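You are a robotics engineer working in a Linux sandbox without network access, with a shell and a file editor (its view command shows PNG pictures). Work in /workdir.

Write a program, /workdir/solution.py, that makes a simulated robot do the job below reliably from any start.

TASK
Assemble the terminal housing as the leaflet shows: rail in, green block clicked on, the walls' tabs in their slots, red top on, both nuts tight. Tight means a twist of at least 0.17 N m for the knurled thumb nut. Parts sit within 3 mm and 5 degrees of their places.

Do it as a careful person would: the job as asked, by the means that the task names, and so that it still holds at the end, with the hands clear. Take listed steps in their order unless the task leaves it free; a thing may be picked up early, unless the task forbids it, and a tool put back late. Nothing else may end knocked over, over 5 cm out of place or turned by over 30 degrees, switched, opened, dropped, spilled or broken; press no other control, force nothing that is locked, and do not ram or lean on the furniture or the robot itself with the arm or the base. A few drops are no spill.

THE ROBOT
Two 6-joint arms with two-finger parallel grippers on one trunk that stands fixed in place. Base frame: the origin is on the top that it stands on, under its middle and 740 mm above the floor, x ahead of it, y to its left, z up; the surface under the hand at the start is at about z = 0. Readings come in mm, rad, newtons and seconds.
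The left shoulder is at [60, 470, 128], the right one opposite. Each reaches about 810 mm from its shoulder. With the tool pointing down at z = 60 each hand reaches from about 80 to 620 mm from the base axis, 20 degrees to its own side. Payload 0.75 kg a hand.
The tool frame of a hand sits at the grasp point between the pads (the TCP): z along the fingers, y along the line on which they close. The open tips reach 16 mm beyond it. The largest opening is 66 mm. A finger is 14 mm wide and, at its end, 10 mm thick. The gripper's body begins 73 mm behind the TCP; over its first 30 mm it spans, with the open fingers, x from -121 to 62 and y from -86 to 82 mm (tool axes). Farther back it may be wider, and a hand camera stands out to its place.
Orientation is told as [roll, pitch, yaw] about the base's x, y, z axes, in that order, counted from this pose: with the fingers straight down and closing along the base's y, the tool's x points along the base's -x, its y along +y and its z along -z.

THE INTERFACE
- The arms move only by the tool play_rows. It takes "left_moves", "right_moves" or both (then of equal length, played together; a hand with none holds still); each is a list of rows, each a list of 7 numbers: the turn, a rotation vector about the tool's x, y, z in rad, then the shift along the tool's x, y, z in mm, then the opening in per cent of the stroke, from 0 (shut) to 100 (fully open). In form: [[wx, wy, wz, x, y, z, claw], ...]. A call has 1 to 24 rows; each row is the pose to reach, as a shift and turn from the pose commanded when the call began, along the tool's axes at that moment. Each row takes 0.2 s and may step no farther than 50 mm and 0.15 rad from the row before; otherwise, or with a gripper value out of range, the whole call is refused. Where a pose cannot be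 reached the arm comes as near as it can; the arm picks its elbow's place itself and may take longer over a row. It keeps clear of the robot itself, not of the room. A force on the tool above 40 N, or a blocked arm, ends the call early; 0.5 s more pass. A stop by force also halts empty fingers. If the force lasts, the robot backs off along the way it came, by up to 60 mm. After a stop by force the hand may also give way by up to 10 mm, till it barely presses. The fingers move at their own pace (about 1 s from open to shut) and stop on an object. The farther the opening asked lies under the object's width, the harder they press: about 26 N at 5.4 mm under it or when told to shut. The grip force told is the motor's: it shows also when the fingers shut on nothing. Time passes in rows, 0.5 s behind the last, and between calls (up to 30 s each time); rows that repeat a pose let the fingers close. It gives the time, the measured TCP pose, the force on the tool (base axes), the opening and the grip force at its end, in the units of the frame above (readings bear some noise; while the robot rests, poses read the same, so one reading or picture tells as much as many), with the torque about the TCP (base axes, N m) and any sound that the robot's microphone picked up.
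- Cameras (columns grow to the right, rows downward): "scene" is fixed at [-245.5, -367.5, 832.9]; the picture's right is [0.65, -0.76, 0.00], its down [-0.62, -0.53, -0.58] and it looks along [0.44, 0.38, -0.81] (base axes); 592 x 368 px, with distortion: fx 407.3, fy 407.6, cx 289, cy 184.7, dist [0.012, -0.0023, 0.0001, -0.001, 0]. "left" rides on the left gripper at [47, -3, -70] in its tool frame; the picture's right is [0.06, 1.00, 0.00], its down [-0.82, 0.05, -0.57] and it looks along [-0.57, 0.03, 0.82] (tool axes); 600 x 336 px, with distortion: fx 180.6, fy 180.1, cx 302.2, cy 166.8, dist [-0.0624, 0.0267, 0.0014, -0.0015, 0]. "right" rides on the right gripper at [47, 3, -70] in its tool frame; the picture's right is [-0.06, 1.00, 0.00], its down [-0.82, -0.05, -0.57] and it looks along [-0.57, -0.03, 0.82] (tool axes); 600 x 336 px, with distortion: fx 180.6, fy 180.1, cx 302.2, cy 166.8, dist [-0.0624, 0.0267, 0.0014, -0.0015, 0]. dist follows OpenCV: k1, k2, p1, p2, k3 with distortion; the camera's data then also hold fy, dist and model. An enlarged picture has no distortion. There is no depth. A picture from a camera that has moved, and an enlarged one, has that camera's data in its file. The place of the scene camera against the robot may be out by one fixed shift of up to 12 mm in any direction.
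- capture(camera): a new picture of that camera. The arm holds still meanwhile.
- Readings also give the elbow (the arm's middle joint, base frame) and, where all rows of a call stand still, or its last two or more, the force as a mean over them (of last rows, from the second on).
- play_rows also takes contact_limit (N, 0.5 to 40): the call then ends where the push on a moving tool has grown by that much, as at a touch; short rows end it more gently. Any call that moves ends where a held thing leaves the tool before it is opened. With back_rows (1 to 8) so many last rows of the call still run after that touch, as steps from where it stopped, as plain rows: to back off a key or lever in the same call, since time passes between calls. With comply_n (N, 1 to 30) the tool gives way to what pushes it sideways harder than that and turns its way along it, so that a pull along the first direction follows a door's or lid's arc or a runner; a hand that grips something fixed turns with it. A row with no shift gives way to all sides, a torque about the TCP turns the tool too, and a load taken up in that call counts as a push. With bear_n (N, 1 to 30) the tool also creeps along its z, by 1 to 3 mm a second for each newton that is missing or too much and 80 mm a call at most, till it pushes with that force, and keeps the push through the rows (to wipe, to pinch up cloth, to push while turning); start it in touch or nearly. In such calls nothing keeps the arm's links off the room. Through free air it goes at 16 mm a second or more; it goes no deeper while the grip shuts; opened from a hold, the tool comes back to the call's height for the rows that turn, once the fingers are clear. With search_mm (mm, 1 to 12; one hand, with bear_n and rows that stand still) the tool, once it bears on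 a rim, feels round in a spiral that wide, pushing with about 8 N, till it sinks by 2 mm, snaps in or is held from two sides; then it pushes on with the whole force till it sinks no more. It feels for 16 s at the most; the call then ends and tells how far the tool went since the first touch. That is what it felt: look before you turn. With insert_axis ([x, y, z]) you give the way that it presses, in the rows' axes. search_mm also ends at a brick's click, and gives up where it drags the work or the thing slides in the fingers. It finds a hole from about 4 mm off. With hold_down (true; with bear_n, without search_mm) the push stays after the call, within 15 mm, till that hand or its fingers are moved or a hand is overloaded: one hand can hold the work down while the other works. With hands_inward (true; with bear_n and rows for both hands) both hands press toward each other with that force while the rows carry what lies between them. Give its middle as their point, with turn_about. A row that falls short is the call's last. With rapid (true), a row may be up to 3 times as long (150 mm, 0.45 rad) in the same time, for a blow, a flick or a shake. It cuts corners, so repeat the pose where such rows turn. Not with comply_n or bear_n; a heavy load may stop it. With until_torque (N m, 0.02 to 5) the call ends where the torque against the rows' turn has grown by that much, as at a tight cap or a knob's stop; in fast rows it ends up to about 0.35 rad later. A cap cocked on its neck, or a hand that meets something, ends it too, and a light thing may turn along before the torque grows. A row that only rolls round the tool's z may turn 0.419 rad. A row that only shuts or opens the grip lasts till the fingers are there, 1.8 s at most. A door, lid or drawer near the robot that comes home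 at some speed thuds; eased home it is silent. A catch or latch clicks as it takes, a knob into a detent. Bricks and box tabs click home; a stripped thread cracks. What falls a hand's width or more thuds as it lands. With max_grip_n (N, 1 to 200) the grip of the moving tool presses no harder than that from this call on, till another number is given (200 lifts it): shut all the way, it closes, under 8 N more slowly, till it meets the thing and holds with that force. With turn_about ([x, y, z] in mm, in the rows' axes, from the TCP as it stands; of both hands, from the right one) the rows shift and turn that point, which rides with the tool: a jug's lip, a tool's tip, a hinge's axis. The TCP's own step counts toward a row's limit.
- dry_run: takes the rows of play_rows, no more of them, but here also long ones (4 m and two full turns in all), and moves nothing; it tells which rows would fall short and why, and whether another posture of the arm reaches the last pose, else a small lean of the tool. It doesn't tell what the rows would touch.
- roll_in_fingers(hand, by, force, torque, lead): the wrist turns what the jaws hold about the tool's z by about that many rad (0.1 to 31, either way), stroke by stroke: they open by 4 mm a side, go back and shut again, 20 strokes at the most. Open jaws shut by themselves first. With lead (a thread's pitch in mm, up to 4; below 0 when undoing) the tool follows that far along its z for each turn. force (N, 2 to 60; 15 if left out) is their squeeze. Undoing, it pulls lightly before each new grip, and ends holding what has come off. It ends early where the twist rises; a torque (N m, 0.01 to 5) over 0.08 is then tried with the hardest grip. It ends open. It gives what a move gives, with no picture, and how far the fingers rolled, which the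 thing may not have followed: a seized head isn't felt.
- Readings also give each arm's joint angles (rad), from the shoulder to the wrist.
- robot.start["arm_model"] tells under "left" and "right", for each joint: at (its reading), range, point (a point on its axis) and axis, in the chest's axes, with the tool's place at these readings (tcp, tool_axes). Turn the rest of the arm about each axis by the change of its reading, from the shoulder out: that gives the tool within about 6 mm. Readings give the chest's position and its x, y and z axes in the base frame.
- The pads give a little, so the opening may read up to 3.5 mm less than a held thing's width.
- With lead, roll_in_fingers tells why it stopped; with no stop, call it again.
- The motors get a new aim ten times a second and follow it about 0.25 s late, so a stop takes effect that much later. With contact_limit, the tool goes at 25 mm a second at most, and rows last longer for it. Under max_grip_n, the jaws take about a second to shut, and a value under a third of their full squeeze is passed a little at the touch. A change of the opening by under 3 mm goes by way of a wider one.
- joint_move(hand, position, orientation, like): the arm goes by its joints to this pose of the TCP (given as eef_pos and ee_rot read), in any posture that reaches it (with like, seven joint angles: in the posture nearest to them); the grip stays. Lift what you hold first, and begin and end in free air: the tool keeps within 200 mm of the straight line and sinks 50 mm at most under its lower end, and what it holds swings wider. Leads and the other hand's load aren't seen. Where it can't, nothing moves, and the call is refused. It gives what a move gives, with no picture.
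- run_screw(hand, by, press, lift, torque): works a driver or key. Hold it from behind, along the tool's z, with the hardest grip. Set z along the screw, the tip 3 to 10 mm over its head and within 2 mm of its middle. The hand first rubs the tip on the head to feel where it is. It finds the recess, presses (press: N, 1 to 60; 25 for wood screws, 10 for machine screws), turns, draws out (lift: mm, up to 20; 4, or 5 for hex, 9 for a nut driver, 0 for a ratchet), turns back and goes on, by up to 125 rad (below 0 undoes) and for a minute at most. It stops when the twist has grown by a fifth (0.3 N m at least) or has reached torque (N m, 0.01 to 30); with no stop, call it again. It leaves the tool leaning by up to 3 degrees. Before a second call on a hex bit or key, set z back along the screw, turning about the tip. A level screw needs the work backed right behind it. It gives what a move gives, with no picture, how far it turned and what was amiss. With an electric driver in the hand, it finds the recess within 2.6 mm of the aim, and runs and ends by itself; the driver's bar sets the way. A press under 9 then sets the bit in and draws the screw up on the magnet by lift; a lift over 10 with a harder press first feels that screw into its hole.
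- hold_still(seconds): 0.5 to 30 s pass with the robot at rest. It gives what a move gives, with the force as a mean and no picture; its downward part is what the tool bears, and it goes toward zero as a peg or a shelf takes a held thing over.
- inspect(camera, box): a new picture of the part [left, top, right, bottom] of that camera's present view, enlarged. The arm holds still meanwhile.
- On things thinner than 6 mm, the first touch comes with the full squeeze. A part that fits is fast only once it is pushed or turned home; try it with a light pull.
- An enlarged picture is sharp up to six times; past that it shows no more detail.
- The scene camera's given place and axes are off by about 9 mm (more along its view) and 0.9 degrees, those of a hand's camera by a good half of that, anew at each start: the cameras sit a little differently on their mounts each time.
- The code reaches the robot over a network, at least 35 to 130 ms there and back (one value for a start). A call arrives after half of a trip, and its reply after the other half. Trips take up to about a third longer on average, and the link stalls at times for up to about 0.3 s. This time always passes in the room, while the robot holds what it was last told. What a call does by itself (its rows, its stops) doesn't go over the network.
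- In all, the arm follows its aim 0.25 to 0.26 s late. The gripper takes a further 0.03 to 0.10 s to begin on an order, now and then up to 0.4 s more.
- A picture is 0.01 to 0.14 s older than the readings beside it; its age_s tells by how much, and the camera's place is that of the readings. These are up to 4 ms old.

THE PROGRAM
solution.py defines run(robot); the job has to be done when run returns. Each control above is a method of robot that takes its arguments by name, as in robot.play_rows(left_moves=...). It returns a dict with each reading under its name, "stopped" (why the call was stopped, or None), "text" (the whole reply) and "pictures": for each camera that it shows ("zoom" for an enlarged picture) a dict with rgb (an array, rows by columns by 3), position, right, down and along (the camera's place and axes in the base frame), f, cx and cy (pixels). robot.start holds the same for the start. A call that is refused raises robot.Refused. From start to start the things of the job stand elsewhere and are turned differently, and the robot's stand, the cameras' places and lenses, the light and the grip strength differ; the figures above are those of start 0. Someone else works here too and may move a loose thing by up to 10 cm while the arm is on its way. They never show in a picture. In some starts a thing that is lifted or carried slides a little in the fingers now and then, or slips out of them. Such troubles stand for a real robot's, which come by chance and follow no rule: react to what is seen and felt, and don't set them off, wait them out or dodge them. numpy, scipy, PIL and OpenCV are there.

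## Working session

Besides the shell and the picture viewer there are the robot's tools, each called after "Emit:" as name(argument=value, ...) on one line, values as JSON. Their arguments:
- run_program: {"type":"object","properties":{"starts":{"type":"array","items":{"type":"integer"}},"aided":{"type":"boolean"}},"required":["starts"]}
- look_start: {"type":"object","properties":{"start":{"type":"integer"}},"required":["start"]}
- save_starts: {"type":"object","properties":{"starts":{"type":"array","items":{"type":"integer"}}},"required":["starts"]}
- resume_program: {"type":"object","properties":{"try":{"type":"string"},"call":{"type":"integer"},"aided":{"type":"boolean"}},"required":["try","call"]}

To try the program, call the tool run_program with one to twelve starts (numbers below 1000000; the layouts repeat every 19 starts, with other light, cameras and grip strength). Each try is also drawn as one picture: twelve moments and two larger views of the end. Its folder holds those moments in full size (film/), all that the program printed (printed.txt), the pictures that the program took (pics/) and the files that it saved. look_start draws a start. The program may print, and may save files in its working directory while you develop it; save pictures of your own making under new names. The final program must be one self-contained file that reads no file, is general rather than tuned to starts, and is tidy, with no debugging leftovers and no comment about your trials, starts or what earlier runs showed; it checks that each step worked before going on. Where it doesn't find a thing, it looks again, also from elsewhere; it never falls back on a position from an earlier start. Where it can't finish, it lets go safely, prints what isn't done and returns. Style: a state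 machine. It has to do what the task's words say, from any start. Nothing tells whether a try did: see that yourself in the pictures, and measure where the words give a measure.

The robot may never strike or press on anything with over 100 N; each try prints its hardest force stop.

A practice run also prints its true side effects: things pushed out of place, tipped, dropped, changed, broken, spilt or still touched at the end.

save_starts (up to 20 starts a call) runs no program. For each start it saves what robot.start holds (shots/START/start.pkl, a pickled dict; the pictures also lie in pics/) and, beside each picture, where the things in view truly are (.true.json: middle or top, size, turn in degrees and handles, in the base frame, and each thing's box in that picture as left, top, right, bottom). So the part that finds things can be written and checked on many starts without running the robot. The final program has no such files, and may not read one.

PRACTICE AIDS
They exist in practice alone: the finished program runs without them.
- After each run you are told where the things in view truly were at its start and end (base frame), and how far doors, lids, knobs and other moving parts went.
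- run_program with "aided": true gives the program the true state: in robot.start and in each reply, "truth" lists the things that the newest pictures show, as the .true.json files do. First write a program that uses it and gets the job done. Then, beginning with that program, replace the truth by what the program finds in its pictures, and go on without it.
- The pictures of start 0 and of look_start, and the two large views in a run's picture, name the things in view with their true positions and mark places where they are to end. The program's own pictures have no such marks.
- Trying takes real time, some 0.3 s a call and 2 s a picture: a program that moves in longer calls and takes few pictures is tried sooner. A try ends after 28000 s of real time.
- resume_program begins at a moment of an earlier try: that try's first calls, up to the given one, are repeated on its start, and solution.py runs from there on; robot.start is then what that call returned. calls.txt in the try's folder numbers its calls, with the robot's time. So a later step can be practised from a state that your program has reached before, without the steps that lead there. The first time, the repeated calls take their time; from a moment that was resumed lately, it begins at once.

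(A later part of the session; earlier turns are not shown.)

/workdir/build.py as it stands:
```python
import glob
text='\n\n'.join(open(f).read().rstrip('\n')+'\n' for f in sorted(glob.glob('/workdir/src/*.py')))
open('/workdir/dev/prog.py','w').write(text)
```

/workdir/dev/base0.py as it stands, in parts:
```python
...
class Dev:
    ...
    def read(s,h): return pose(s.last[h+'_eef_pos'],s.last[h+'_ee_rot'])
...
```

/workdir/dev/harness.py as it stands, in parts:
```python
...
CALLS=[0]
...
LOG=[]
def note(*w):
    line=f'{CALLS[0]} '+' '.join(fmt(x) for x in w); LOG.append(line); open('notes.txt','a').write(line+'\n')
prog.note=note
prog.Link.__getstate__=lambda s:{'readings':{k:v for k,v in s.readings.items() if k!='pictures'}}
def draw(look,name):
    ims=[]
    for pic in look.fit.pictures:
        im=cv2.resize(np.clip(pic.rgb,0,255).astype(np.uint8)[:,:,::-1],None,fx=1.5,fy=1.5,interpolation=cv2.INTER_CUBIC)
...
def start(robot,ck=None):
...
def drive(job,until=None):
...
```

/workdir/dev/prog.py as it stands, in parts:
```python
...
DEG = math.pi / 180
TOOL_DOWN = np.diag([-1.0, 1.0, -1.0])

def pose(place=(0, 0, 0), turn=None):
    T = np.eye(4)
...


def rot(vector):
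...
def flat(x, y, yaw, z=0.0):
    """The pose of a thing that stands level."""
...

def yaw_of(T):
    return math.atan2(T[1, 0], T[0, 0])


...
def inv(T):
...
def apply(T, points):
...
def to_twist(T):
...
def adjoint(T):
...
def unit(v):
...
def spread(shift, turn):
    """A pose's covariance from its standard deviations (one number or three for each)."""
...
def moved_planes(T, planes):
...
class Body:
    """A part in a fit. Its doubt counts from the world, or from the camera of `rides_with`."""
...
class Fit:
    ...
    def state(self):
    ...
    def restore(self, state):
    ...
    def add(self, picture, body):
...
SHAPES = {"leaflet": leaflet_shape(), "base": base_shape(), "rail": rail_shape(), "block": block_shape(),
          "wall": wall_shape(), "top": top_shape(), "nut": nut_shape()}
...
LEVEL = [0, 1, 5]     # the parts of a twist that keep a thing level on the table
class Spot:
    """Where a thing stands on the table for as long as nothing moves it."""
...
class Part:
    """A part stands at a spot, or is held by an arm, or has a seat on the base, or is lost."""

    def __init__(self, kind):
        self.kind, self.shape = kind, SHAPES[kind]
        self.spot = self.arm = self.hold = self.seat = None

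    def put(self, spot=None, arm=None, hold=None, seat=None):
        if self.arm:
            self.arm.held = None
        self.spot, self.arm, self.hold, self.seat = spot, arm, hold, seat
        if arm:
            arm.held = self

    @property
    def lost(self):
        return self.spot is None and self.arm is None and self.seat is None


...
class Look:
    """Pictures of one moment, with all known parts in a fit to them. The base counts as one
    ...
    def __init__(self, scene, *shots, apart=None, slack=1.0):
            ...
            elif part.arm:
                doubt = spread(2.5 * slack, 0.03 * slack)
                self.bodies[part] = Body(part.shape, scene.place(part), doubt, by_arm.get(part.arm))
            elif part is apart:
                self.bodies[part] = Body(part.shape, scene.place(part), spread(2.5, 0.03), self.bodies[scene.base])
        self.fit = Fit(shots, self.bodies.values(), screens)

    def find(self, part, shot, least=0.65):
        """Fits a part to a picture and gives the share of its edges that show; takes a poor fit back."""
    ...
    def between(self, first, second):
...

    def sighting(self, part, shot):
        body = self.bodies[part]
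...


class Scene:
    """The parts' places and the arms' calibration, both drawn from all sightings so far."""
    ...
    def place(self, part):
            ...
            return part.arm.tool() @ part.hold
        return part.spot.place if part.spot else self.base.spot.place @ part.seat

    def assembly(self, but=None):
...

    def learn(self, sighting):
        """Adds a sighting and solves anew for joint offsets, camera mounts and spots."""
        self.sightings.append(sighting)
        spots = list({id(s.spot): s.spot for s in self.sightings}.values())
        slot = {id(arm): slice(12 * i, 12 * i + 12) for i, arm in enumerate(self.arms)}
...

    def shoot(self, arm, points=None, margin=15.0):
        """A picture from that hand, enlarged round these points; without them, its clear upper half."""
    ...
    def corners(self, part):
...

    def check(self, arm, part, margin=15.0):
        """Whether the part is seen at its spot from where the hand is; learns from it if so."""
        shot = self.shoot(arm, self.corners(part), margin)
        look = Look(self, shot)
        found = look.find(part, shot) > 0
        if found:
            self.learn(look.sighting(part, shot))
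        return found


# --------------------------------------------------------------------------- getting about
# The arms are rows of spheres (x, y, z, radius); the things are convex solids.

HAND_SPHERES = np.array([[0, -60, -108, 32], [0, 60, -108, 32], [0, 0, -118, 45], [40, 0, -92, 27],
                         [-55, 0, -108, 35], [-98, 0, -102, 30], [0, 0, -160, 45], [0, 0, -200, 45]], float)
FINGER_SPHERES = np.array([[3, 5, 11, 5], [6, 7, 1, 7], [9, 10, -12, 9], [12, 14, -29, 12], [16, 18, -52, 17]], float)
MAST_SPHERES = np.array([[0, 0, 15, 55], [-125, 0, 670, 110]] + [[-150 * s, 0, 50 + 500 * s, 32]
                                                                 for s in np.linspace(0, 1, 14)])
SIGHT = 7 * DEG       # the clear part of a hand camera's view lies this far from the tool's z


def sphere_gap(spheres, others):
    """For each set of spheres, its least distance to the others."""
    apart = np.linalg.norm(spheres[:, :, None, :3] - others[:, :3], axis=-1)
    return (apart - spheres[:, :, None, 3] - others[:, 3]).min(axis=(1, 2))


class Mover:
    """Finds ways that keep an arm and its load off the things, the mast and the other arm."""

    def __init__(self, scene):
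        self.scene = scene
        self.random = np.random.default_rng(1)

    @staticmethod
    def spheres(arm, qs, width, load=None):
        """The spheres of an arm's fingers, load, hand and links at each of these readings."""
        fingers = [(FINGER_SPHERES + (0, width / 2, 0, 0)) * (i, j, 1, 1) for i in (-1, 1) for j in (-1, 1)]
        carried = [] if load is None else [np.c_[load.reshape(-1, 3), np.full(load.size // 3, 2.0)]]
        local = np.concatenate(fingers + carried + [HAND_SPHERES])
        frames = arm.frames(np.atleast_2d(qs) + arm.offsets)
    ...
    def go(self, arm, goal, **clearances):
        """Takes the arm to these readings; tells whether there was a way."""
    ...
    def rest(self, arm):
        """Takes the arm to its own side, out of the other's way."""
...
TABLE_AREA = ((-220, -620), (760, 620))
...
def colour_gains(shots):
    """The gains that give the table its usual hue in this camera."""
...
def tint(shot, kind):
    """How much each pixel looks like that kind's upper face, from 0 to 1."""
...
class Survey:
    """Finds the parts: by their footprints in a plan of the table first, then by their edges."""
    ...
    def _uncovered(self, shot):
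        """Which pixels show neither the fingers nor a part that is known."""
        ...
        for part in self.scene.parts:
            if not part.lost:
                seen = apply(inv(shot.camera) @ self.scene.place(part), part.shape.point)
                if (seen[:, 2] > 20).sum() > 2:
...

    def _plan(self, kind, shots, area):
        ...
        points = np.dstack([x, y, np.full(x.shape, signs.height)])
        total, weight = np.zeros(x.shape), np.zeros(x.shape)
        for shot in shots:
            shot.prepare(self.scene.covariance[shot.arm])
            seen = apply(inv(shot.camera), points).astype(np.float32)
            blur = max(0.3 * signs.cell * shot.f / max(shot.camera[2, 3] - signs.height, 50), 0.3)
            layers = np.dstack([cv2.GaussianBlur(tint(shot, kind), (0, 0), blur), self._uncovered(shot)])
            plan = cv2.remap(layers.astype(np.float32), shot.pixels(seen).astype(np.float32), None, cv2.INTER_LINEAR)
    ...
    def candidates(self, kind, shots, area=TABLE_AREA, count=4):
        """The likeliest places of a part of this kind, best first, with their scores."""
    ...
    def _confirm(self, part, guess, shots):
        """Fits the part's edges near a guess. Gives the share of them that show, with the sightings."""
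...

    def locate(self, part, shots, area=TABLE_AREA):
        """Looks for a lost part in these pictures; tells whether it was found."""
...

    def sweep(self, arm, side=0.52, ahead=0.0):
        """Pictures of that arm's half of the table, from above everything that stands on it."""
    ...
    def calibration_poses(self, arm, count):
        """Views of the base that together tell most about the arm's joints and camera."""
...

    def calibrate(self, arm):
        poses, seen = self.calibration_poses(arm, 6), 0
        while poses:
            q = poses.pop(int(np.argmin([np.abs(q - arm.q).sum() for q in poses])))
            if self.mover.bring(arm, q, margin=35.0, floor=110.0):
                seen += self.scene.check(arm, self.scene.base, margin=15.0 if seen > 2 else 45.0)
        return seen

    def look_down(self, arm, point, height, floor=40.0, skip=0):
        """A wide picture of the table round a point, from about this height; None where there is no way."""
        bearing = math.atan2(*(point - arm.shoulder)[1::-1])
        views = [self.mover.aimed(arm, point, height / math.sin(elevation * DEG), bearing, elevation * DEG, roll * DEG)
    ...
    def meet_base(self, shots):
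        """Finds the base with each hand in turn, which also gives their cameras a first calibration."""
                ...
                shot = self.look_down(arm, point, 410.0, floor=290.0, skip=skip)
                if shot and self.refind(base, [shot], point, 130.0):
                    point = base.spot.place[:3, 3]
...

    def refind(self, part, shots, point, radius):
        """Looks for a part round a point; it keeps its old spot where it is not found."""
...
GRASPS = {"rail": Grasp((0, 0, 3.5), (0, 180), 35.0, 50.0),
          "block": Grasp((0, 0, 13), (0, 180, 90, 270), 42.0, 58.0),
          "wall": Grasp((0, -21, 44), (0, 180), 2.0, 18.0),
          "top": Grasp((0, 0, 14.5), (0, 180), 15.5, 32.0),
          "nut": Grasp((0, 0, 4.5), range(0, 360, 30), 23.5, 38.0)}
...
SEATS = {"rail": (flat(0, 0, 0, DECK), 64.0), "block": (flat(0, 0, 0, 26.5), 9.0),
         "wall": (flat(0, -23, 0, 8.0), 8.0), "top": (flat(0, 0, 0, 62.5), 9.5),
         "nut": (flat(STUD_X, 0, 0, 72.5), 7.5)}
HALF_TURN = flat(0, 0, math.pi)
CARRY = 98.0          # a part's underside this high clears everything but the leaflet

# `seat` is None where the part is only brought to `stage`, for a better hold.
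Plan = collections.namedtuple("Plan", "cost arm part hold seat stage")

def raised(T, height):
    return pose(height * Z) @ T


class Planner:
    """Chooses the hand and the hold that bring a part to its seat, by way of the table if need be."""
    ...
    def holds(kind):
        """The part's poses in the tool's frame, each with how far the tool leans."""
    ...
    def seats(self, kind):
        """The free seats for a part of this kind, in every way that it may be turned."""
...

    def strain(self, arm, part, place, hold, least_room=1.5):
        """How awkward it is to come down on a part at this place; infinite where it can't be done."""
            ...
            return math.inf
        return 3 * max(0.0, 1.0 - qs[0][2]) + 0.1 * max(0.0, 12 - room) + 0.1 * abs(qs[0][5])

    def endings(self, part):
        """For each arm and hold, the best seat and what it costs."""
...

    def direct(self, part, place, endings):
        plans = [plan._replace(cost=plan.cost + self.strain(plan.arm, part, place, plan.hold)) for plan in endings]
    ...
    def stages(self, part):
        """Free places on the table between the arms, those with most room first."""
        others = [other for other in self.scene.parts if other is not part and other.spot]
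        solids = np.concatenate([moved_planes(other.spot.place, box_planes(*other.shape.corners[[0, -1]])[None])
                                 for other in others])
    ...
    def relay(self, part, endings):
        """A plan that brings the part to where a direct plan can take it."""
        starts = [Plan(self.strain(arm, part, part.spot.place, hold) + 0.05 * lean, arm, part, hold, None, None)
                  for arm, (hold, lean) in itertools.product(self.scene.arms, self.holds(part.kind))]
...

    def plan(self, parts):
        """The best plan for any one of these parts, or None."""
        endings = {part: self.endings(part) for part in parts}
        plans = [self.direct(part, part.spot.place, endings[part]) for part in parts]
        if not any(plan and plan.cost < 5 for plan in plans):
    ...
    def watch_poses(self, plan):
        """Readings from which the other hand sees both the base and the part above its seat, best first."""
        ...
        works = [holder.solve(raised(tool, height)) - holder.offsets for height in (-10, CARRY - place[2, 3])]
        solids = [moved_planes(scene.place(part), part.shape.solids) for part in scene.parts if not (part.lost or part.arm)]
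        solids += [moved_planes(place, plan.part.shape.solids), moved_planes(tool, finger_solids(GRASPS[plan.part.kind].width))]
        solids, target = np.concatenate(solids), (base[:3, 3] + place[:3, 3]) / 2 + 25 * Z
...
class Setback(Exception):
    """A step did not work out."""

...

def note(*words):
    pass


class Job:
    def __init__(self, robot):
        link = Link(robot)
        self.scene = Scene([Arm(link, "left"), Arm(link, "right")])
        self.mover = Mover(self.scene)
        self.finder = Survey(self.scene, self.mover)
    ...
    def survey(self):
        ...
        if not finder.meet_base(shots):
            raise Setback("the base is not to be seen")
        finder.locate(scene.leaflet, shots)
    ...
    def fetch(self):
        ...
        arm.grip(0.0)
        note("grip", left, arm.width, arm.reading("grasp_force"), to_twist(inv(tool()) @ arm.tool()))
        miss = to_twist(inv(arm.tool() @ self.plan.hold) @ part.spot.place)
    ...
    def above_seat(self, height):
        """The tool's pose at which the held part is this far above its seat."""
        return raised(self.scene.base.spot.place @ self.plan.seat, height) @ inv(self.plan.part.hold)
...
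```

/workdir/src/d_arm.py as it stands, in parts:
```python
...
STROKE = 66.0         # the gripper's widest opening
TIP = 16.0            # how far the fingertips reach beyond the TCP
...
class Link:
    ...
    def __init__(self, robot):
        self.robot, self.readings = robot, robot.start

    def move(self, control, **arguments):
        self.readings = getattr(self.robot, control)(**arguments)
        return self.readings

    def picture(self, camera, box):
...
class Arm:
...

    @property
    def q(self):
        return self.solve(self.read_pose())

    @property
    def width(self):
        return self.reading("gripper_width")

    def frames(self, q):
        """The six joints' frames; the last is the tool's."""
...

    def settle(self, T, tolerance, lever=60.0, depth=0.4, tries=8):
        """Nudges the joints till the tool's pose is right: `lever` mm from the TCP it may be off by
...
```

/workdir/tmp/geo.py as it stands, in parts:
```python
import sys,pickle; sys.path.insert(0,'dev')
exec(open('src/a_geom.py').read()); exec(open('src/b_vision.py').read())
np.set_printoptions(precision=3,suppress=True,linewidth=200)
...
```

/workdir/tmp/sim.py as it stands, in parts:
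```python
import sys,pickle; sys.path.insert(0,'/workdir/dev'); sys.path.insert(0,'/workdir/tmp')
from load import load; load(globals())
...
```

```bash
cd /workdir && mkdir -p old && cp -r src old/src_ctx2 && python3 - <<'EOF'
import re
def sub(path, old, new, count=1):
    s=open(path).read()
    assert s.count(old)>=1, (path, old)
    open(path,'w').write(s.replace(old,new,count))

# ---- arm
sub('src/d_arm.py','''        self.robot, self.readings = robot, robot.start

    def move(self, control, **arguments):
        self.readings = getattr(self.robot, control)(**arguments)
        return self.readings
''','''        self.robot, self.readings, self.sounds = robot, robot.start, []

    def move(self, control, **arguments):
        self.readings = getattr(self.robot, control)(**arguments)
        self.sounds += [line for line in self.readings["text"].splitlines() if line.startswith("heard")]
        return self.readings
''')
sub('src/d_arm.py','''    def frames(self, q):''','''    @property
    def twist(self):
        """The torque with which the wrist turns clockwise, seen along the tool, its own friction included."""
        return -float(self.read_pose()[:3, 2] @ self.reading("wrist_torque"))

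    def frames(self, q):''')
sub('src/d_arm.py','''    def settle(self, T, tolerance, lever=60.0, depth=0.4, tries=8):''','''    def rise(self, height, pace=14.0):
        """Goes straight up by this much, or as far as the arm reaches."""
        for share in (1.0, 0.7, 0.4):
            path = self.line(raised(self.tool(), share * height), pace) if height > 0 else None
            if path:
                return self.follow(path, learn=False)

    def relax(self):
        """Stops pushing."""
        self.follow([self.q], learn=False)

    def settle(self, T, tolerance, lever=60.0, depth=0.4, tries=5):''')
sub('src/h_plan.py','''def raised(T, height):
    return pose(height * Z) @ T


''','')
sub('src/a_geom.py','''def yaw_of(T):''','''def raised(T, height):
    return pose(height * Z) @ T


def yaw_of(T):''')

# ---- scene
sub('src/e_scene.py','''    """A part stands at a spot, or is held by an arm, or has a seat on the base, or is lost."""

    def __init__(self, kind):
        self.kind, self.shape = kind, SHAPES[kind]
        self.spot = self.arm = self.hold = self.seat = None

    def put(self, spot=None, arm=None, hold=None, seat=None):
        if self.arm:
            self.arm.held = None
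        self.spot, self.arm, self.hold, self.seat = spot, arm, hold, seat
        if arm:
            arm.held = self

    @property
    def lost(self):
        return self.spot is None and self.arm is None and self.seat is None
''','''    """A part stands at a spot, is held by an arm, has a seat on the base, lies astray in any other
    pose, or is lost. While it is `missing`, its place is only a hint."""

    def __init__(self, kind):
        self.kind, self.shape = kind, SHAPES[kind]
        self.spot = self.arm = self.hold = self.seat = self.astray = None
        self.missing, self.done = True, False

    def put(self, spot=None, arm=None, hold=None, seat=None, astray=None):
        if self.arm:
            self.arm.held = None
        self.spot, self.arm, self.hold, self.seat, self.astray = spot, arm, hold, seat, astray
        if arm:
            arm.held = self

    def loosen(self, shift, turn):
        """Allows for the part having moved by about this much since it was seen."""
        if self.spot:
            self.spot = Spot(self.spot.place, shift, 0.001 if self.kind == "nut" else turn)

    @property
    def loose(self):
        return self.spot is not None or self.astray is not None

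    @property
    def lost(self):
        return not self.loose and self.arm is None and self.seat is None
''')
sub('src/e_scene.py','''                doubt = spread(2.5 * slack, 0.03 * slack)
                self.bodies[part] = Body(part.shape, scene.place(part), doubt, by_arm.get(part.arm))
            elif part is apart:
                self.bodies[part] = Body(part.shape, scene.place(part), spread(2.5, 0.03), self.bodies[scene.base])
''','''                carry = adjoint(inv(part.hold))
                doubt = carry @ spread((2.5 * slack, 1.5, 2.5 * slack), (0.02, 0.03 * slack, 0.02)) @ carry.T
                self.bodies[part] = Body(part.shape, scene.place(part), doubt, by_arm.get(part.arm))
            elif part.loose:
                self.bodies[part] = Body(part.shape, part.astray, spread(3.0 * slack, 0.04 * slack))
            elif part is apart:
                doubt = spread((0.6, 0.6, 3.0), 0.01) if part.kind == "nut" else spread(2.0 * slack, 0.025 * slack)
                self.bodies[part] = Body(part.shape, scene.place(part), doubt, self.bodies[scene.base])
''')
sub('src/e_scene.py','''    def sighting(self, part, shot):''','''    def from_tool(self, part, shot):
        """The part's pose in the frame of the tool whose camera took the picture."""
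        return shot.arm.mount @ inv(shot.camera) @ self.place(part)

    def sighting(self, part, shot):''')
sub('src/e_scene.py','''        return part.spot.place if part.spot else self.base.spot.place @ part.seat
''','''        if part.seat is not None:
            return self.base.spot.place @ part.seat
        return part.spot.place if part.spot else part.astray
''')
s=open('src/e_scene.py').read()
s=s[:s.index('    def check(self, arm, part, margin=15.0):')]+'''    def check(self, arm, part, margin=15.0):
        """Whether a loose part is seen in its place from where the hand is; learns from it if so."""
        shot = self.shoot(arm, self.corners(part), margin)
        look = Look(self, shot)
        share = look.find(part, shot)
        note("check", part.kind, arm.name, share, to_twist(inv(self.place(part)) @ arm.tool() @ look.from_tool(part, shot)) * [1, 1, 1, 57, 57, 57])
        keep(look, share < 0.8)
        if share and part.spot:
            self.learn(look.sighting(part, shot))
        elif share:
            part.astray = arm.tool() @ look.from_tool(part, shot)
        return share > 0

    def check_hold(self, arm):
        """Whether the hand's own camera sees what it holds; sets the hold anew if so."""
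        part = arm.held
        shot = self.shoot(arm, self.corners(part), 25.0)
        looks = [Look(self, shot, slack=slack) for slack in (1, 3, 6)]
        best_share, best = 0.0, None
        for look in looks:
            share = look.find(part, shot)
            if share > best_share:
                best_share, best = share, look.from_tool(part, shot)
            if best_share > 0.85:
                break
        note("hold", part.kind, best_share, "" if best is None else to_twist(best @ inv(part.hold)) * [1, 1, 1, 57, 57, 57])
        keep(look, best_share < 0.85)
        if best_share:
            part.hold = best
        return best_share > 0

    def relate(self, part, arms):
        """The pose on the base of a held or seated part, from these hands' pictures; None if it doesn't
        show. The base is marked as missing where it doesn't show."""
        base, points = self.base, np.r_[self.corners(part), self.corners(self.base)[::2]]
        shots, spot = [self.shoot(arm, points, 10.0) for arm in arms], self.base.spot
        best_merit, best = -1.0, None
        for slack in (1, 3):
            look = Look(self, *shots, apart=part, slack=slack)
            shares = np.array([[look.find(thing, shot, 0.6) for thing in (base, part)] for shot in shots])
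            note("relate", part.kind, slack, shares[:, 0] * 100, shares[:, 1] * 100, to_twist(inv(inv(spot.place) @ self.place(part)) @ look.between(base, part)) * [1, 1, 1, 57, 57, 57], "base", to_twist(inv(spot.place) @ look.place(base))[LEVEL] * [1, 1, 57])
            merit = shares.sum() + 2 * shares.max(axis=0).sum() - 0.05 * slack
            if merit > best_merit:
                best_merit, best = merit, (look, shares, base.spot)
            if shares[:, 0].max() > 0.7 and shares[:, 1].min() > 0.8:
                break
            base.loosen(5.0, 0.05)
        look, shares, base.spot = best
        keep(look, True)
        base.missing = not shares[:, 0].any()
        for shot, share in zip(shots, shares[:, 0]):
            if share:
                self.learn(look.sighting(base, shot))
        return look.between(base, part) if shares.any(axis=0).all() else None
'''
open('src/e_scene.py','w').write(s)
sub('src/a_geom.py','''def pose(place''','''def note(*words):
    pass


def keep(look, wanted):
    pass


def pose(place''')

# ---- survey
sub('src/g_survey.py','''            if not part.lost:
                seen''','''            if not (part.lost or part.missing or (part.seat is not None and self.scene.base.lost)):
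                seen''')
sub('src/g_survey.py','''            layers = np.dstack([cv2.GaussianBlur(tint(shot, kind), (0, 0), blur), self._uncovered(shot)])''',
'''            tints = np.max([tint(shot, shown) for shown in showing], axis=0)
            layers = np.dstack([cv2.GaussianBlur(tints, (0, 0), blur), self._uncovered(shot)])''')
sub('src/g_survey.py','''        total, weight = np.zeros(x.shape), np.zeros(x.shape)
''','''        total, weight = np.zeros(x.shape), np.zeros(x.shape)
        showing = {kind} | {part.kind for part in self.scene.parts if kind == "base" and part.seat is not None}
''')
s=open('src/g_survey.py').read()
a=s.index('    def locate(self'); b=s.index('    def sweep(self')
s=s[:a]+'''    def locate(self, part, shots, point=None, radius=170.0):
        """Looks for a part that stands on the table, anywhere or round a point; tells whether it
        was found. It keeps its old place where it was not."""
        before = part.spot, part.astray
        area = TABLE_AREA if point is None else (point[:2] - radius, point[:2] + radius)
        part.put()
        best_share, best = 0.0, []
        for guess, _ in self.candidates(part.kind, shots, area):
            if part is self.scene.base and before[0] and guess[:2, 0] @ before[0].place[:2, 0] < 0:
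                guess = guess @ HALF_TURN
            for quarter in (0, 1) if part.kind == "block" else (0,):
                share, sightings = self._confirm(part, guess @ flat(0, 0, quarter * math.pi / 2), shots)
                if share > best_share:
                    best_share, best = share, sightings
            if best_share > 0.8:
                break
        note("locate", part.kind, best_share, best[0][0][:2, 3] if best else "", yaw_of(best[0][0]) / DEG if best else "")
        if not best:
            part.put(spot=before[0], astray=before[1])
            return False
        part.put(spot=Spot(best[0][0], 30.0, 0.01 if part.kind == "nut" else 0.3))
        part.missing = False
        for _, sighting in best:
            sighting.spot = part.spot
            self.scene.learn(sighting)
        return True

'''+s[b:]
s=s[:s.index('    def refind(self')].rstrip()+'\n'
s=s.replace('if shot and self.refind(base, [shot], point, 130.0):','if shot and self.locate(base, [shot], point, 130.0):')
a=s.index('    def calibrate(self'); b=s.index('    def look_down(self')
s=s[:a]+'''    def calibrate(self, arm):
        """Shows the base to this hand from many sides; tells whether it saw it often enough."""
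        scene, poses, seen = self.scene, self.calibration_poses(arm, 6), 0
        while poses:
            q = poses.pop(int(np.argmin([np.abs(q - arm.q).sum() for q in poses])))
            if self.mover.bring(arm, q, margin=35.0, floor=110.0):
                seen += (scene.check(arm, scene.base, margin=15.0 if seen > 2 else 45.0)
                         or self.locate(scene.base, [scene.shoot(arm)], scene.base.spot.place[:3, 3]))
        return seen >= 4

'''+s[b:]
s+='''
    def search(self, part):
        """Looks for a part where it was last, then all over the table; tells whether it was found."""
        scene = self.scene
        arms = [arm for arm in scene.arms if arm.held is None]
        if not part.lost:
            point = scene.place(part)[:3, 3] * (1, 1, 0)
            arms.sort(key=lambda arm: np.linalg.norm(arm.shoulder - point))
            for (height, skip), arm in itertools.product(((350.0, 0), (420.0, 3)), arms):
                shot = self.look_down(arm, point, height, floor=110.0, skip=skip)
                if shot and self.locate(part, [shot], point):
                    return True
        for side, ahead in ((0.4, 60.0), (0.75, -40.0)):
            shots = []
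            for arm in arms:
                self.mover.rest(scene.other(arm))
                shots += self.sweep(arm, side, ahead)
            if shots and self.locate(part, shots):
                return True
        return False
'''
open('src/g_survey.py','w').write(s)
sub('src/h_plan.py','HALF_TURN = flat(0, 0, math.pi)\n','')
sub('src/a_geom.py','''def raised(T, height):''','''HALF_TURN = flat(0, 0, math.pi)


def raised(T, height):''')

# ---- planner
s=open('src/h_plan.py').read()
s=s.replace('''least_room=1.5):''','''least_room=1.5, roll=0.0):''').replace('0.1 * abs(qs[0][5])','0.1 * abs(qs[0][5] - roll)')
a=s.index('    def endings(self'); b=s.index('    def direct(self')
s=s[:a]+'''    def ending(self, arm, part, hold):
        """The best seat for a part that is held like this, or None. A nut comes with the wrist turned back."""
        base, roll = self.scene.base.spot.place, -ROLL if part.kind == "nut" else 0.0
        cost, seat = min(((self.strain(arm, part, base @ seat, hold, -3.0, roll), seat) for seat in self.seats(part.kind)),
                         key=lambda option: option[0])
        return Plan(cost, arm, part, hold, seat, None) if cost < math.inf else None

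    def endings(self, part):
        """For each arm and hold, the best seat and what it costs."""
        found = []
        for arm, (hold, lean) in itertools.product(self.scene.arms, self.holds(part.kind)):
            plan = self.ending(arm, part, hold) if lean <= (0 if part.kind == "nut" else 14) else None
            if plan:
                found.append(plan._replace(cost=plan.cost + 0.15 * lean))
        return found

'''+s[b:]
s=s.replace('self.strain(arm, part, part.spot.place, hold)','self.strain(arm, part, self.scene.place(part), hold)').replace('self.direct(part, part.spot.place, endings[part])','self.direct(part, self.scene.place(part), endings[part])')
s=s.replace('''if other is not part and other.spot]
        solids = np.concatenate([moved_planes(other.spot.place, box''','''if other is not part and other.loose]
        solids = np.concatenate([moved_planes(self.scene.place(other), box''')
s=s.replace('''    def plan(self, parts):''','''    def put_down(self, part):
        """A plan that stands a held part on the table, or None."""
        plans = (Plan(self.strain(part.arm, part, stage, part.hold), part.arm, part, part.hold, None, stage)
                 for stage in self.stages(part))
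        return next((plan for plan in plans if plan.cost < math.inf), None)

    def plan(self, parts):''')
s=s.replace('''        solids = [moved_planes(scene.place(part), part.shape.solids) for part in scene.parts if not (part.lost or part.arm)]
''','''        if plan.part.kind == "nut":
            works += [np.r_[works[0][:5], roll] for roll in np.linspace(-ROLL, ROLL, 8)]
        solids = [moved_planes(scene.place(part), part.shape.solids) for part in scene.parts
                  if not (part.lost or part is plan.part)]
''')
s=s.replace('''CARRY = 98.0          # a part's underside this high clears everything but the leaflet
''','''CARRY = 98.0          # a part's underside this high clears everything but the leaflet
ROLL = 2.75           # the wrist turns a nut from minus this to plus this
''')
open('src/h_plan.py','w').write(s)
EOF
cat > src/i_job.py <<'EOF'
# --------------------------------------------------------------------------- the job

ORDER = ("rail", "block", "wall", "top", "nut")
# Where to aim beside the seat on one try after the other, along and across the base.
DITHER = ((0, 0), (0, 0), (0, 0.8), (0, -0.8), (1.1, 0), (-1.1, 0))
NUT_OPENING = 33.0    # the fingers pass the top's handle at this opening
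TIGHT = 0.17          # N m
PATIENCE = 14         # setbacks in a row after which the job is given up


class Setback(Exception):
    """A step did not work out."""


class State(enum.Enum):
    (SURVEY, CHOOSE, SEARCH, FETCH, STAGE, BRING, ALIGN, INSERT, THREAD, SCREW, TIGHTEN, RELEASE, VERIFY, RECOVER,
     FINISH, DONE) = range(16)


class Job:
    """Each state is the method of its name, which gives the next state or raises a setback."""

    def __init__(self, robot):
        self.link = Link(robot)
        self.scene = Scene([Arm(self.link, "left"), Arm(self.link, "right")])
        self.mover = Mover(self.scene)
        self.finder = Survey(self.scene, self.mover)
        self.planner = Planner(self.scene, self.mover)
        self.state, self.plan, self.calibrated = State.SURVEY, None, False
        self.setbacks = 0         # since the last part was done
        self.tries = 0            # to seat the part with its present hold
        self.strokes = 0          # on the present nut
        self.wrist_friction = []

    def step(self):
        try:
            self.state = getattr(self, self.state.name.lower())()
        except (Setback, Blocked, self.link.robot.Refused) as trouble:
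            print(f"{self.state.name}: {trouble}")
            note("!!", self.state.name, trouble)
            self.setbacks += 1
            self.state = State.RECOVER if self.setbacks < PATIENCE + 3 else State.FINISH

    # ---- finding and choosing

    def survey(self):
        scene, finder = self.scene, self.finder
        shots = []
        for arm in scene.arms:
            arm.engage()
        for arm in scene.arms:
            own = finder.sweep(arm, 0.52 + 0.1 * math.sin(2 * self.setbacks), 60 * math.sin(self.setbacks))
            if own:
                arm.gains = colour_gains(own)
            shots += own
        if not (shots and finder.meet_base(shots)):
            raise Setback("the base is not to be seen")
        finder.locate(scene.leaflet, shots)
        if not all([finder.calibrate(arm) for arm in scene.arms[::-1]]):
            raise Setback("the hands saw too little of the base")
        scene.pin()
        for part in scene.parts[1:]:
            finder.locate(part, shots)
        self.calibrated = True
        return State.CHOOSE

    def choose(self):
        parts = self.scene.parts
        held = next((part for part in parts if part.arm), None)
        due = next(filter(None, ([part for part in parts if part.kind == kind and not part.done] for kind in ORDER)), None)
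        if self.setbacks >= PATIENCE or not due:
            return State.FINISH
        if not self.calibrated:
            return State.SURVEY
        if any(part.missing for part in parts):
            return State.SEARCH
        if held:
            ending = held in due and self.tries < len(DITHER) and self.planner.ending(held.arm, held, held.hold)
            self.plan = ending or self.planner.put_down(held)
            return State.BRING if ending else State.STAGE if self.plan else State.FINISH
        if self.plan and self.plan.part in due and self.plan.part.seat is not None:
            return State.VERIFY
        self.plan = self.planner.plan([part for part in due if part.loose])
        if self.plan is None:
            for part in due:
                part.missing = True
            self.setbacks += 4
            raise Setback(f"no {due[0].kind} within reach")
        return State.FETCH

    def search(self):
        part = next(part for part in self.scene.parts if part.missing)
        if not self.finder.search(part):
            if part is self.scene.base:
                self.setbacks += 4
            else:
                part.put()
                part.missing = False
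            raise Setback(f"a {part.kind} is not to be seen")
        return State.CHOOSE

    # ---- taking and carrying

    def fetch(self):
        scene, arm, part, grasp = self.scene, self.plan.arm, self.plan.part, GRASPS[self.plan.part.kind]

        def tool(height=0.0):
            return raised(scene.place(part) @ inv(self.plan.hold), height)

        def look(margin):
            if not scene.check(arm, part, margin):
                part.missing = True
                raise Setback(f"the {part.kind} is not where it was")

        self.travel(arm, tool(CARRY), tool())
        part.loosen(4.0, 0.04)
        look(25.0)
        arm.glide(tool(part.shape.corners[-1, 2] - grasp.tip[2] + 14), 20.0)
        look(15.0)
        arm.grip(grasp.opening)
        arm.glide(tool(), 8.0)
        look(15.0)
        arm.settle(tool(), 0.7 if part.kind == "nut" else 1.0, lever=40.0, depth=0.6, tries=3)
        arm.grip(0.0)
        note("grip", arm.width, arm.reading("grasp_force"), to_twist(inv(tool()) @ arm.tool())[:3])
        if not self.grips(arm, part):
            part.missing = True
            raise Setback(f"the fingers did not close on the {part.kind}")
        hold = self.plan.hold @ pose((inv(arm.tool() @ self.plan.hold) @ scene.place(part))[:3, 3])
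        hold[1, 3] = self.plan.hold[1, 3]
        part.put(arm=arm, hold=hold)
        arm.rise(CARRY - scene.corners(part)[:, 2].min())
        self.tries = 0
        return State.STAGE if self.plan.seat is None else State.BRING

    @staticmethod
    def grips(arm, part):
        width = GRASPS[part.kind].width
        return max(width - 5, 0.3) < arm.width < width + 4

    def travel(self, arm, tool, then, floor=88.0):
        """Takes the hand to a pose, with room to go on to another."""
        goal, onward = arm.joints_for(tool, -0.04), arm.joints_for(then, -0.04)
        if goal is None or onward is None or not self.mover.bring(arm, goal, then=[onward], floor=floor):
            self.tries = len(DITHER)
            raise Setback(f"the {arm.name} hand finds no way")

    def stage(self):
        scene, arm, part, place = self.scene, self.plan.arm, self.plan.part, self.plan.stage

        def tool(height):
            return raised(place, height) @ inv(part.hold)

        self.travel(arm, tool(CARRY), tool(0.0))
        scene.check_hold(arm)
        arm.glide(tool(8.0), 14.0)
        arm.glide(tool(0.0), 3.0, learn=False)
        arm.press(arm.tool(), 3.0)
        note("staged", scene.place(part)[2, 3])
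        if scene.place(part)[2, 3] > 6:
            for other in scene.parts[2:]:
                other.missing = other.loose
            raise Setback("something is in the way on the table")
        arm.relax()
        spot = Spot(scene.place(part), 4.0, 0.04)
        arm.grip(GRASPS[part.kind].opening)
        part.put(spot=spot)
        self.clear(arm)
        return State.CHOOSE

    def clear(self, arm):
        """Lifts an empty hand above everything and opens it."""
        arm.rise(CARRY + TIP + 15 - arm.tool()[2, 3])
        arm.grip(STROKE)

    # ---- seating

    def above_seat(self, height, beside=(0, 0)):
        """The tool's pose at which the held part is this far above its seat."""
        return raised(self.scene.base.spot.place @ flat(*beside, 0) @ self.plan.seat, height) @ inv(self.plan.part.hold)

    def height(self):
        return self.scene.place(self.plan.part)[2, 3] - self.plan.seat[2, 3]

    def measure(self):
        """Sets the hold anew from both hands' pictures. Gives the twist from the seat to the part."""
        scene, arm, part = self.scene, self.plan.arm, self.plan.part
        found = scene.relate(part, [scene.other(arm), arm])
        if found is None:
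            self.tries += 2
            raise Setback(f"the {'base' if scene.base.missing else part.kind} does not show")
        hold = inv(arm.tool()) @ scene.base.spot.place @ found
        if part.kind == "nut":
            if np.linalg.norm(hold[:2, 2]) > 5 * DEG or abs(hold[0, 3]) > 2.5:
                self.tries = len(DITHER)
                raise Setback("the nut is askew in the fingers")
            hold[:3, :3] = rot(Z * yaw_of(hold @ TOOL_DOWN)) @ TOOL_DOWN
        part.hold = hold
        return to_twist(inv(self.plan.seat) @ found)

    def watch(self):
        """Takes the free hand to where it sees the seat."""
        watcher = self.scene.other(self.plan.arm)
        views = self.planner.watch_poses(self.plan)
        if not any(self.mover.go(watcher, q, floor=90.0) for q in views[self.setbacks % 3:][:6]):
            raise Setback("the free hand finds no view of the base")

    def bring(self):
        scene, arm, part, seat = self.scene, self.plan.arm, self.plan.part, self.plan.seat
        scene.check_hold(arm)
        self.travel(arm, self.above_seat(CARRY - seat[2, 3]), self.above_seat(0.0))
        self.watch()
        self.measure()
        if part.kind == "wall":
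            outward = 10 * unit(seat[:2, 3])
            arm.glide(self.above_seat(75.0, outward))
            arm.glide(self.above_seat(SEATS["wall"][1] + 18, outward))
            self.measure()
        return State.ALIGN

    def align(self):
        arm, part = self.plan.arm, self.plan.part
        if self.tries >= len(DITHER):
            raise Setback(f"the {part.kind} does not go into its seat")
        entry, beside = SEATS[part.kind][1], DITHER[self.tries]
        self.tries += 1
        arm.glide(self.above_seat(entry + 4, beside), 8.0)
        self.measure()
        left = arm.settle(self.above_seat(entry + 2.5, beside), 0.55, lever=0.0 if part.kind == "nut" else 50.0, depth=0.2)
        note("settled", left, to_twist(inv(self.above_seat(entry + 2.5, beside)) @ arm.tool())[:3])
        return State.INSERT

    def back_out(self):
        """Lifts the held part off what it met, for another try."""
        self.scene.base.loosen(1.0, 0.008)
        self.plan.arm.rise(SEATS[self.plan.part.kind][1] + 6 - self.height(), 5.0)
        self.measure()
        return State.ALIGN

    def insert(self):
        arm, kind = self.plan.arm, self.plan.part.kind
        entry, beside = SEATS[kind][1], DITHER[self.tries - 1]
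        self.link.sounds.clear()
        arm.glide(self.above_seat(entry - (3 if kind == "nut" else 6), beside), 2.5, learn=False)
        note("in", self.height(), to_twist(inv(self.above_seat(0)) @ arm.tool())[:2])
        if kind == "nut":
            return State.THREAD
        if self.height() > entry - 3:
            arm.press(self.above_seat(self.height(), beside), 5.0)
            note("nudge", self.height(), to_twist(inv(self.above_seat(0)) @ arm.tool())[:2])
        if self.height() > entry - 2.5 and kind != "block":
            return self.back_out()
        if self.height() > 10:
            arm.glide(self.above_seat(0.0), 6.0, learn=False)
        clicked = False
        for force in (4, 9, 15, 22)[:4 if kind == "block" else 2]:
            arm.press(self.above_seat(self.height()), force)
            clicked = any("snap" in sound or "click" in sound for sound in self.link.sounds)
            note("press", force, self.height(), to_twist(inv(self.above_seat(0)) @ arm.tool())[:2], self.link.sounds)
            if clicked and force > 4:
                break
        self.scene.base.loosen(1.0, 0.008)
        if kind == "block":
            return State.RELEASE if clicked else self.back_out()
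        return State.RELEASE if self.sits(self.measure()) else self.back_out()

    @staticmethod
    def sits(error):
        """Whether a twist from the seat leaves a part seated."""
        note("sits", error * [1, 1, 1, 57, 57, 57])
        return np.linalg.norm(error[:2]) < 2.8 and abs(error[2]) < 1.8 and np.linalg.norm(error[3:]) < 2 * DEG

    def release(self):
        arm, part = self.plan.arm, self.plan.part
        arm.relax()
        arm.grip({"wall": 10.0, "nut": NUT_OPENING}.get(part.kind, GRASPS[part.kind].opening))
        part.put(seat=self.plan.seat)
        self.clear(arm)
        return State.VERIFY

    def verify(self):
        scene, part = self.scene, self.plan.part
        scene.base.loosen(1.0, 0.008)
        found = scene.relate(part, scene.arms)
        if scene.base.missing:
            raise Setback("the base does not show")
        if found is None:
            part.put(astray=scene.place(part))
            part.missing = True
            raise Setback(f"the {part.kind} is not in its seat")
        error = to_twist(inv(self.plan.seat) @ found)
        if part.kind == "nut" and not (self.tight and error[2] < 1.8):
            return State.SCREW
        if not self.sits(error) and part.kind not in ("block", "nut"):
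            part.put(astray=scene.base.spot.place @ found)
            raise Setback(f"the {part.kind} does not sit right")
        note("verified", part.kind, error * [1, 1, 1, 57, 57, 57])
        part.done, self.setbacks = True, 0
        return State.CHOOSE

    # ---- the nuts

    def thread(self):
        """Gives the nut on its stud a first turn, and lets go only if the thread has taken it."""
        arm, part = self.plan.arm, self.plan.part
        arm.press(self.above_seat(self.height()), 4.0)
        before = self.height()
        arm.roll(ROLL - arm.aim[5], until_torque=0.2)
        sunk = self.height()
        arm.press(arm.tool(), -4.0)
        note("thread", before, sunk, self.height(), arm.q[5])
        if self.height() > before + 0.5:
            arm.rise(SEATS["nut"][1] + 6 - self.height(), 5.0)
            arm.roll(-ROLL + 0.15 - arm.aim[5])
            return State.CHOOSE
        part.put(seat=raised(self.plan.seat, SEATS["nut"][1] - 2))
        self.strokes, self.tight = 0, False
        return State.SCREW

    def take_nut(self, roll):
        """Takes a new hold of the nut on its stud, with the wrist at this roll."""
        scene, arm, part = self.scene, self.plan.arm, self.plan.part

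        def tool(height=0.0):
            tips = scene.base.spot.place @ self.plan.seat @ [0, 0, 6.0 + height, 1]
            q = arm.solve(pose(tips[:3] + TIP * Z, TOOL_DOWN)) - arm.offsets
            return arm.tool(np.r_[q[:5], roll])

        if np.linalg.norm((tool() - arm.tool())[:3, 3]) > 15:
            self.travel(arm, tool(35.0), tool())
            self.watch()
            arm.grip(NUT_OPENING)
        else:
            arm.relax()
            arm.grip(NUT_OPENING)
            arm.roll(roll - arm.aim[5])
            self.wrist_friction.append(abs(arm.twist))
        scene.base.loosen(0.7, 0.005)
        found = scene.relate(part, [scene.other(arm), arm])
        if found is None:
            raise Setback("the nut does not show on its stud")
        part.seat = raised(self.plan.seat, found[2, 3] - self.plan.seat[2, 3])
        if np.linalg.norm((tool() - arm.tool())[:3, 3]) > 4:
            arm.glide(tool(), 6.0)
        arm.settle(tool(), 0.8, lever=0.0, depth=0.3, tries=3)
        arm.grip(0.0)
        if not self.grips(arm, part):
            raise Setback("the fingers did not close on the nut")
        arm.press(arm.tool(), 3.0)

    def screw(self):
        """One stroke of the wrist; slower when the nut is nearly down."""
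        arm, part = self.plan.arm, self.plan.part
        self.strokes += 1
        if self.strokes > 14:
            self.setbacks = PATIENCE
            raise Setback("the nut does not run down")
        self.take_nut(-ROLL)
        height = part.seat[2, 3] - self.plan.seat[2, 3]
        for share in (2,) if height > 2.5 else (1, 1):
            reply = arm.roll(share * ROLL, pace=0.4 if share == 2 else 0.15, until_torque=0.15)
            note("stroke", height, arm.q[5], arm.twist, arm.width, reply["stopped"])
            if reply["stopped"]:
                return State.TIGHTEN
        return State.SCREW

    def tighten(self):
        """Turns on in small steps till the twist, less the wrist's own friction, is well over the demand."""
        arm = self.plan.arm
        self.take_nut(max(arm.q[5] - 1.0, -ROLL))
        friction, twists = np.median(self.wrist_friction) + 0.02, []
        while len(twists) < 10 and not self.tight:
            arm.roll(0.025)
            twists.append(arm.twist - friction)
            self.tight = twists[-1] > 1.7 * TIGHT or sum(twist > 1.2 * TIGHT for twist in twists) > 2
        note("tighten", friction, twists, arm.width)
        if self.tight:
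            print(f"A nut is turned with {max(twists):.2f} N m.")
        return State.RELEASE if self.tight else State.SCREW

    # ---- setbacks and the end

    def recover(self):
        """Finds out what the hands still hold, and lifts them clear."""
        for arm in self.scene.arms:
            part = arm.held
            if part and not self.grips(arm, part):
                print(f"The {part.kind} slipped from the {arm.name} hand.")
                part.put(astray=self.scene.place(part))
                part.missing = True
            if arm.aim is None:
                continue
            arm.relax()
            if arm.held:
                arm.rise(CARRY - self.scene.corners(part)[:, 2].min(), 10.0)
            elif arm.claw < 100:
                arm.grip(max(arm.width + 10, 20.0) if arm.claw == 0 else arm.width)
                self.clear(arm)
            else:
                arm.rise(CARRY + TIP + 15 - arm.tool()[2, 3])
        return State.CHOOSE

    def finish(self):
        for arm in self.scene.arms:
            try:
                if arm.held:
                    self.plan = self.planner.put_down(arm.held)
                    if self.plan:
                        self.stage()
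                self.mover.rest(arm)
            except (Setback, Blocked, self.link.robot.Refused) as trouble:
                print(f"The {arm.name} hand did not get clear: {trouble}")
        undone = [part.kind for part in self.scene.parts[2:] if not part.done]
        print("Not done: " + ", ".join(undone) if undone else "The housing is assembled and both nuts are tight.")
        return State.DONE


def run(robot):
    job = Job(robot)
    while job.state is not State.DONE:
        job.step()
EOF
python3 - <<'EOF'
s=open('/workdir/src/e_scene.py').read()
a=s.index('    def learn(self, sighting):'); b=s.index('        spots = list(')
s=s[:a]+'''    def pin(self):
        """From now on all places count from the base as it stands, since only those against it matter."""
        spot = self.base.spot
        spot.guess, spot.guess_doubt = spot.place, np.array([0.2, 0.2, 0.001])
        self.learn()

    def learn(self, sighting=None):
        """Adds a sighting and solves anew for joint offsets, camera mounts and spots."""
        if sighting:
            self.sightings.append(sighting)
'''+s[b:]
open('/workdir/src/e_scene.py','w').write(s)
s=open('/workdir/src/i_job.py').read()
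s=s.replace('''        self.strokes = 0          # on the present nut
''','''        self.strokes, self.tight = 0, False       # of the present nut
''')
open('/workdir/src/i_job.py','w').write(s)
h=open('/workdir/dev/harness.py').read()
h=h.replace("prog.note=note\n","prog.note=note\ndef keep(look,wanted):\n    if wanted: draw(look,f'look_{CALLS[0]:03d}.jpg')\nprog.keep=keep\n")
h=h.replace("{'readings':{k:v for k,v in s.readings.items() if k!='pictures'}}","{'readings':{k:v for k,v in s.readings.items() if k!='pictures'},'sounds':s.sounds}")
h=h.replace("def note(*w):\n    line=f'{CALLS[0]} '","def note(*w):\n    line=f'{CALLS[0]} '")
open('/workdir/dev/harness.py','w').write(h)
EOF
python3 build.py && python3 -c "
import sys; sys.path.insert(0,'dev'); import harness" && python3 -m pyflakes dev/prog.py 2>&1 | head; cat dev/load.py; cat > solution.py <<'EOF'
import sys; sys.path.insert(0,'/workdir/dev')
from harness import *
def run(robot):
    drive(start(robot))
EOF
```

```text
python3.13: No module named pyflakes
import glob,os
def load(g,upto='z'):
    for f in sorted(glob.glob('/workdir/src/*.py')):
        if os.path.basename(f)[0]<=upto: exec(compile(open(f).read(),f,'exec'),g)
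```

```bash
cd /workdir && cat > tmp/ed.py <<'EOF'
def sub(path, old, new, count=1):
    path='/workdir/src/'+path
    s=open(path).read()
    assert s.count(old)>=1, (path, old)
    open(path,'w').write(s.replace(old,new,count))
def between(path, a, b, new):
    path='/workdir/src/'+path
    s=open(path).read()
    i=s.index(a); j=s.index(b,i) if b else len(s)
    open(path,'w').write(s[:i]+new+s[j:])
EOF
cat > tmp/lint.py <<'EOF'
import ast,builtins,sys
src=open(sys.argv[1] if len(sys.argv)>1 else '/workdir/dev/prog.py').read(); t=ast.parse(src)
defined=set(dir(builtins)); attrs_def=set(); used=set(); attr_used=set()
for n in ast.walk(t):
    if isinstance(n,(ast.FunctionDef,ast.ClassDef)): defined.add(n.name); attrs_def.add(n.name)
    elif isinstance(n,ast.Name): (used if isinstance(n.ctx,ast.Load) else defined).add(n.id)
    elif isinstance(n,ast.arg): defined.add(n.arg)
    elif isinstance(n,ast.alias): defined.add((n.asname or n.name).split('.')[0])
    elif isinstance(n,ast.ExceptHandler) and n.name: defined.add(n.name)
    elif isinstance(n,ast.Attribute): (attr_used if isinstance(n.ctx,ast.Load) else attrs_def).add(n.attr)
print('undefined',sorted(used-defined)); print('unused defs',sorted(a for a in attrs_def if a not in used|attr_used and not a.startswith('__')))
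print('unused names',sorted(n for n in defined-set(dir(builtins))-used-attrs_def if n not in attr_used))
print('long',[i+1 for i,l in enumerate(src.splitlines()) if len(l)>120 and not l.strip().startswith(('note(','keep('))])
EOF
python3 - <<'EOF'
import sys; sys.path.insert(0,'/workdir/tmp')
from ed import *
sub('e_scene.py','''    def loosen(self, shift, turn):''','''    def set_hold(self, hold):
        """Pictures tell little of a nut's tilt, so a small one is taken for none."""
        if self.kind == "nut" and np.linalg.norm(hold[:2, 2]) < 5 * DEG:
            turn = rot(Z * yaw_of(hold[:3, :3] @ TOOL_DOWN)) @ TOOL_DOWN
            hold = pose(apply(hold, 15 * Z) - 15 * turn[:, 2], turn)
        self.hold = hold

    def loosen(self, shift, turn):''')
sub('e_scene.py','''        looks = [Look(self, shot, slack=slack) for slack in (1, 3, 6)]
        best_share, best = 0.0, None
        for look in looks:
''','''        best_share, best = 0.0, None
        for slack in (1, 3, 6):
            look = Look(self, shot, slack=slack)
''')
sub('e_scene.py','''            part.hold = best
''','''            part.set_hold(best)
''')
sub('e_scene.py','(look, shares, base.spot)','(look, look.fit.state(), shares, base.spot)')
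sub('e_scene.py','''        look, shares, base.spot = best
''','''        look, state, shares, base.spot = best
        look.fit.restore(state)
''')
between('i_job.py','''        hold = inv(arm.tool()) @ scene.base.spot.place @ found''','''        return to_twist(inv(self.plan.seat) @ found)''','''        part.set_hold(inv(arm.tool()) @ scene.base.spot.place @ found)
        if part.kind == "nut" and (np.linalg.norm(part.hold[:2, 2]) > DEG or abs(part.hold[0, 3]) > 2.5):
            self.tries = len(DITHER)
            raise Setback("the nut is askew in the fingers")
''')
sub('i_job.py','''            arm.roll(-ROLL + 0.15 - arm.aim[5])
''','')
sub('i_job.py','''                part.put(astray=self.scene.place(part))
                part.missing = True
            if arm.aim''','''                part.put(spot=Spot(self.scene.place(part), 30.0, 0.5))
                part.missing = True
            if arm.aim''')
EOF
python3 build.py; python3 tmp/lint.py
```

```text
undefined []
unused defs ['align', 'choose', 'fetch', 'finish', 'insert', 'on_level', 'recover', 'release', 'run', 'screw', 'survey', 'thread', 'tighten', 'tilt_of', 'verify', 'wrap']
unused names ['_', 'words']
long [930, 1047, 1557, 1632, 1716, 1872]
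```

Emit:
run_program(starts=[0,1])

```text
start 0: the program ran to its end; ended at 977 s after 586 calls; force stops 0; side effects: none; picture: runs/018_start0/film.png
truly, at the start (base frame, mm): slotted housing base middle [231.0, -5.0, 40.0], turned -88.0 degrees; top hat rail middle [231.0, -355.0, 10.0], turned 180.0 degrees; bent housing wall middle [242.0, 253.0, 32.0], turned -73.0 degrees; bent housing wall middle [340.0, 225.0, 32.0], turned 96.0 degrees; housing top middle [318.0, -222.0, 15.0], turned 178.0 degrees; terminal block middle [371.0, -60.0, 16.0], turned -147.0 degrees; knurled thumb nut middle [66.0, -220.0, 8.0], turned -99.0 degrees; knurled thumb nut middle [315.0, -141.0, 8.0], turned -92.0 degrees; housing leaflet middle [595.0, -59.0, 133.0], turned -93.0 degrees
truly, at the end (base frame, mm): slotted housing base middle [231.0, -4.0, 40.0], turned -88.0 degrees; top hat rail middle [231.0, -5.0, 26.0], turned -88.0 degrees; bent housing wall middle [208.0, -5.0, 40.0], turned -88.0 degrees; bent housing wall middle [253.0, -3.0, 40.0], turned 92.0 degrees; housing top middle [231.0, -5.0, 78.0], turned -88.0 degrees; terminal block middle [231.0, -5.0, 42.0], turned -88.0 degrees; knurled thumb nut middle [233.0, -59.0, 80.0], turned 9.0 degrees; knurled thumb nut middle [315.0, -141.0, 8.0], turned -92.0 degrees
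SCREW: the nut does not run down
Not done: nut, nut

start 1: the program ran to its end; ended at 1112 s after 554 calls; force stops 1, the hardest at 54 N; side effects: none; picture: runs/018_start1/film.png
truly, at the start (base frame, mm): slotted housing base middle [203.0, 6.0, 40.0], turned -70.0 degrees; top hat rail middle [333.0, -182.0, 10.0], turned -118.0 degrees; bent housing wall middle [233.0, 267.0, 32.0], turned -121.0 degrees; bent housing wall middle [429.0, 321.0, 32.0], turned 30.0 degrees; housing top middle [150.0, -238.0, 15.0], turned 28.0 degrees; terminal block middle [389.0, 107.0, 16.0], turned -94.0 degrees; knurled thumb nut middle [426.0, -214.0, 8.0], turned -136.0 degrees; knurled thumb nut middle [326.0, 89.0, 8.0], turned -66.0 degrees; housing leaflet middle [571.0, 27.0, 133.0], turned -94.0 degrees
truly, at the end (base frame, mm): slotted housing base middle [199.0, 10.0, 40.0], turned -67.0 degrees; top hat rail middle [200.0, 10.0, 26.0], turned -67.0 degrees; bent housing wall middle [220.0, 19.0, 39.0], turned 113.0 degrees; bent housing wall middle [179.0, 2.0, 40.0], turned -67.0 degrees; housing top middle [199.0, 10.0, 78.0], turned 113.0 degrees; terminal block middle [200.0, 10.0, 42.0], turned -67.0 degrees; knurled thumb nut middle [221.0, -41.0, 80.0], turned -18.0 degrees; knurled thumb nut middle [178.0, 60.0, 80.0], turned 29.0 degrees
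TIGHTEN: the fingers did not close on the nut
SCREW: the fingers did not close on the nut
SCREW: stopped in row 3 (left hand): the force on the tool passed its limit at 54 N (the readings are from after the stop); the commanded pose is now the measured one
A nut is turned with 0.27 N m.
A nut is turned with 0.33 N m.
The housing is assembled and both nuts are tight.
```

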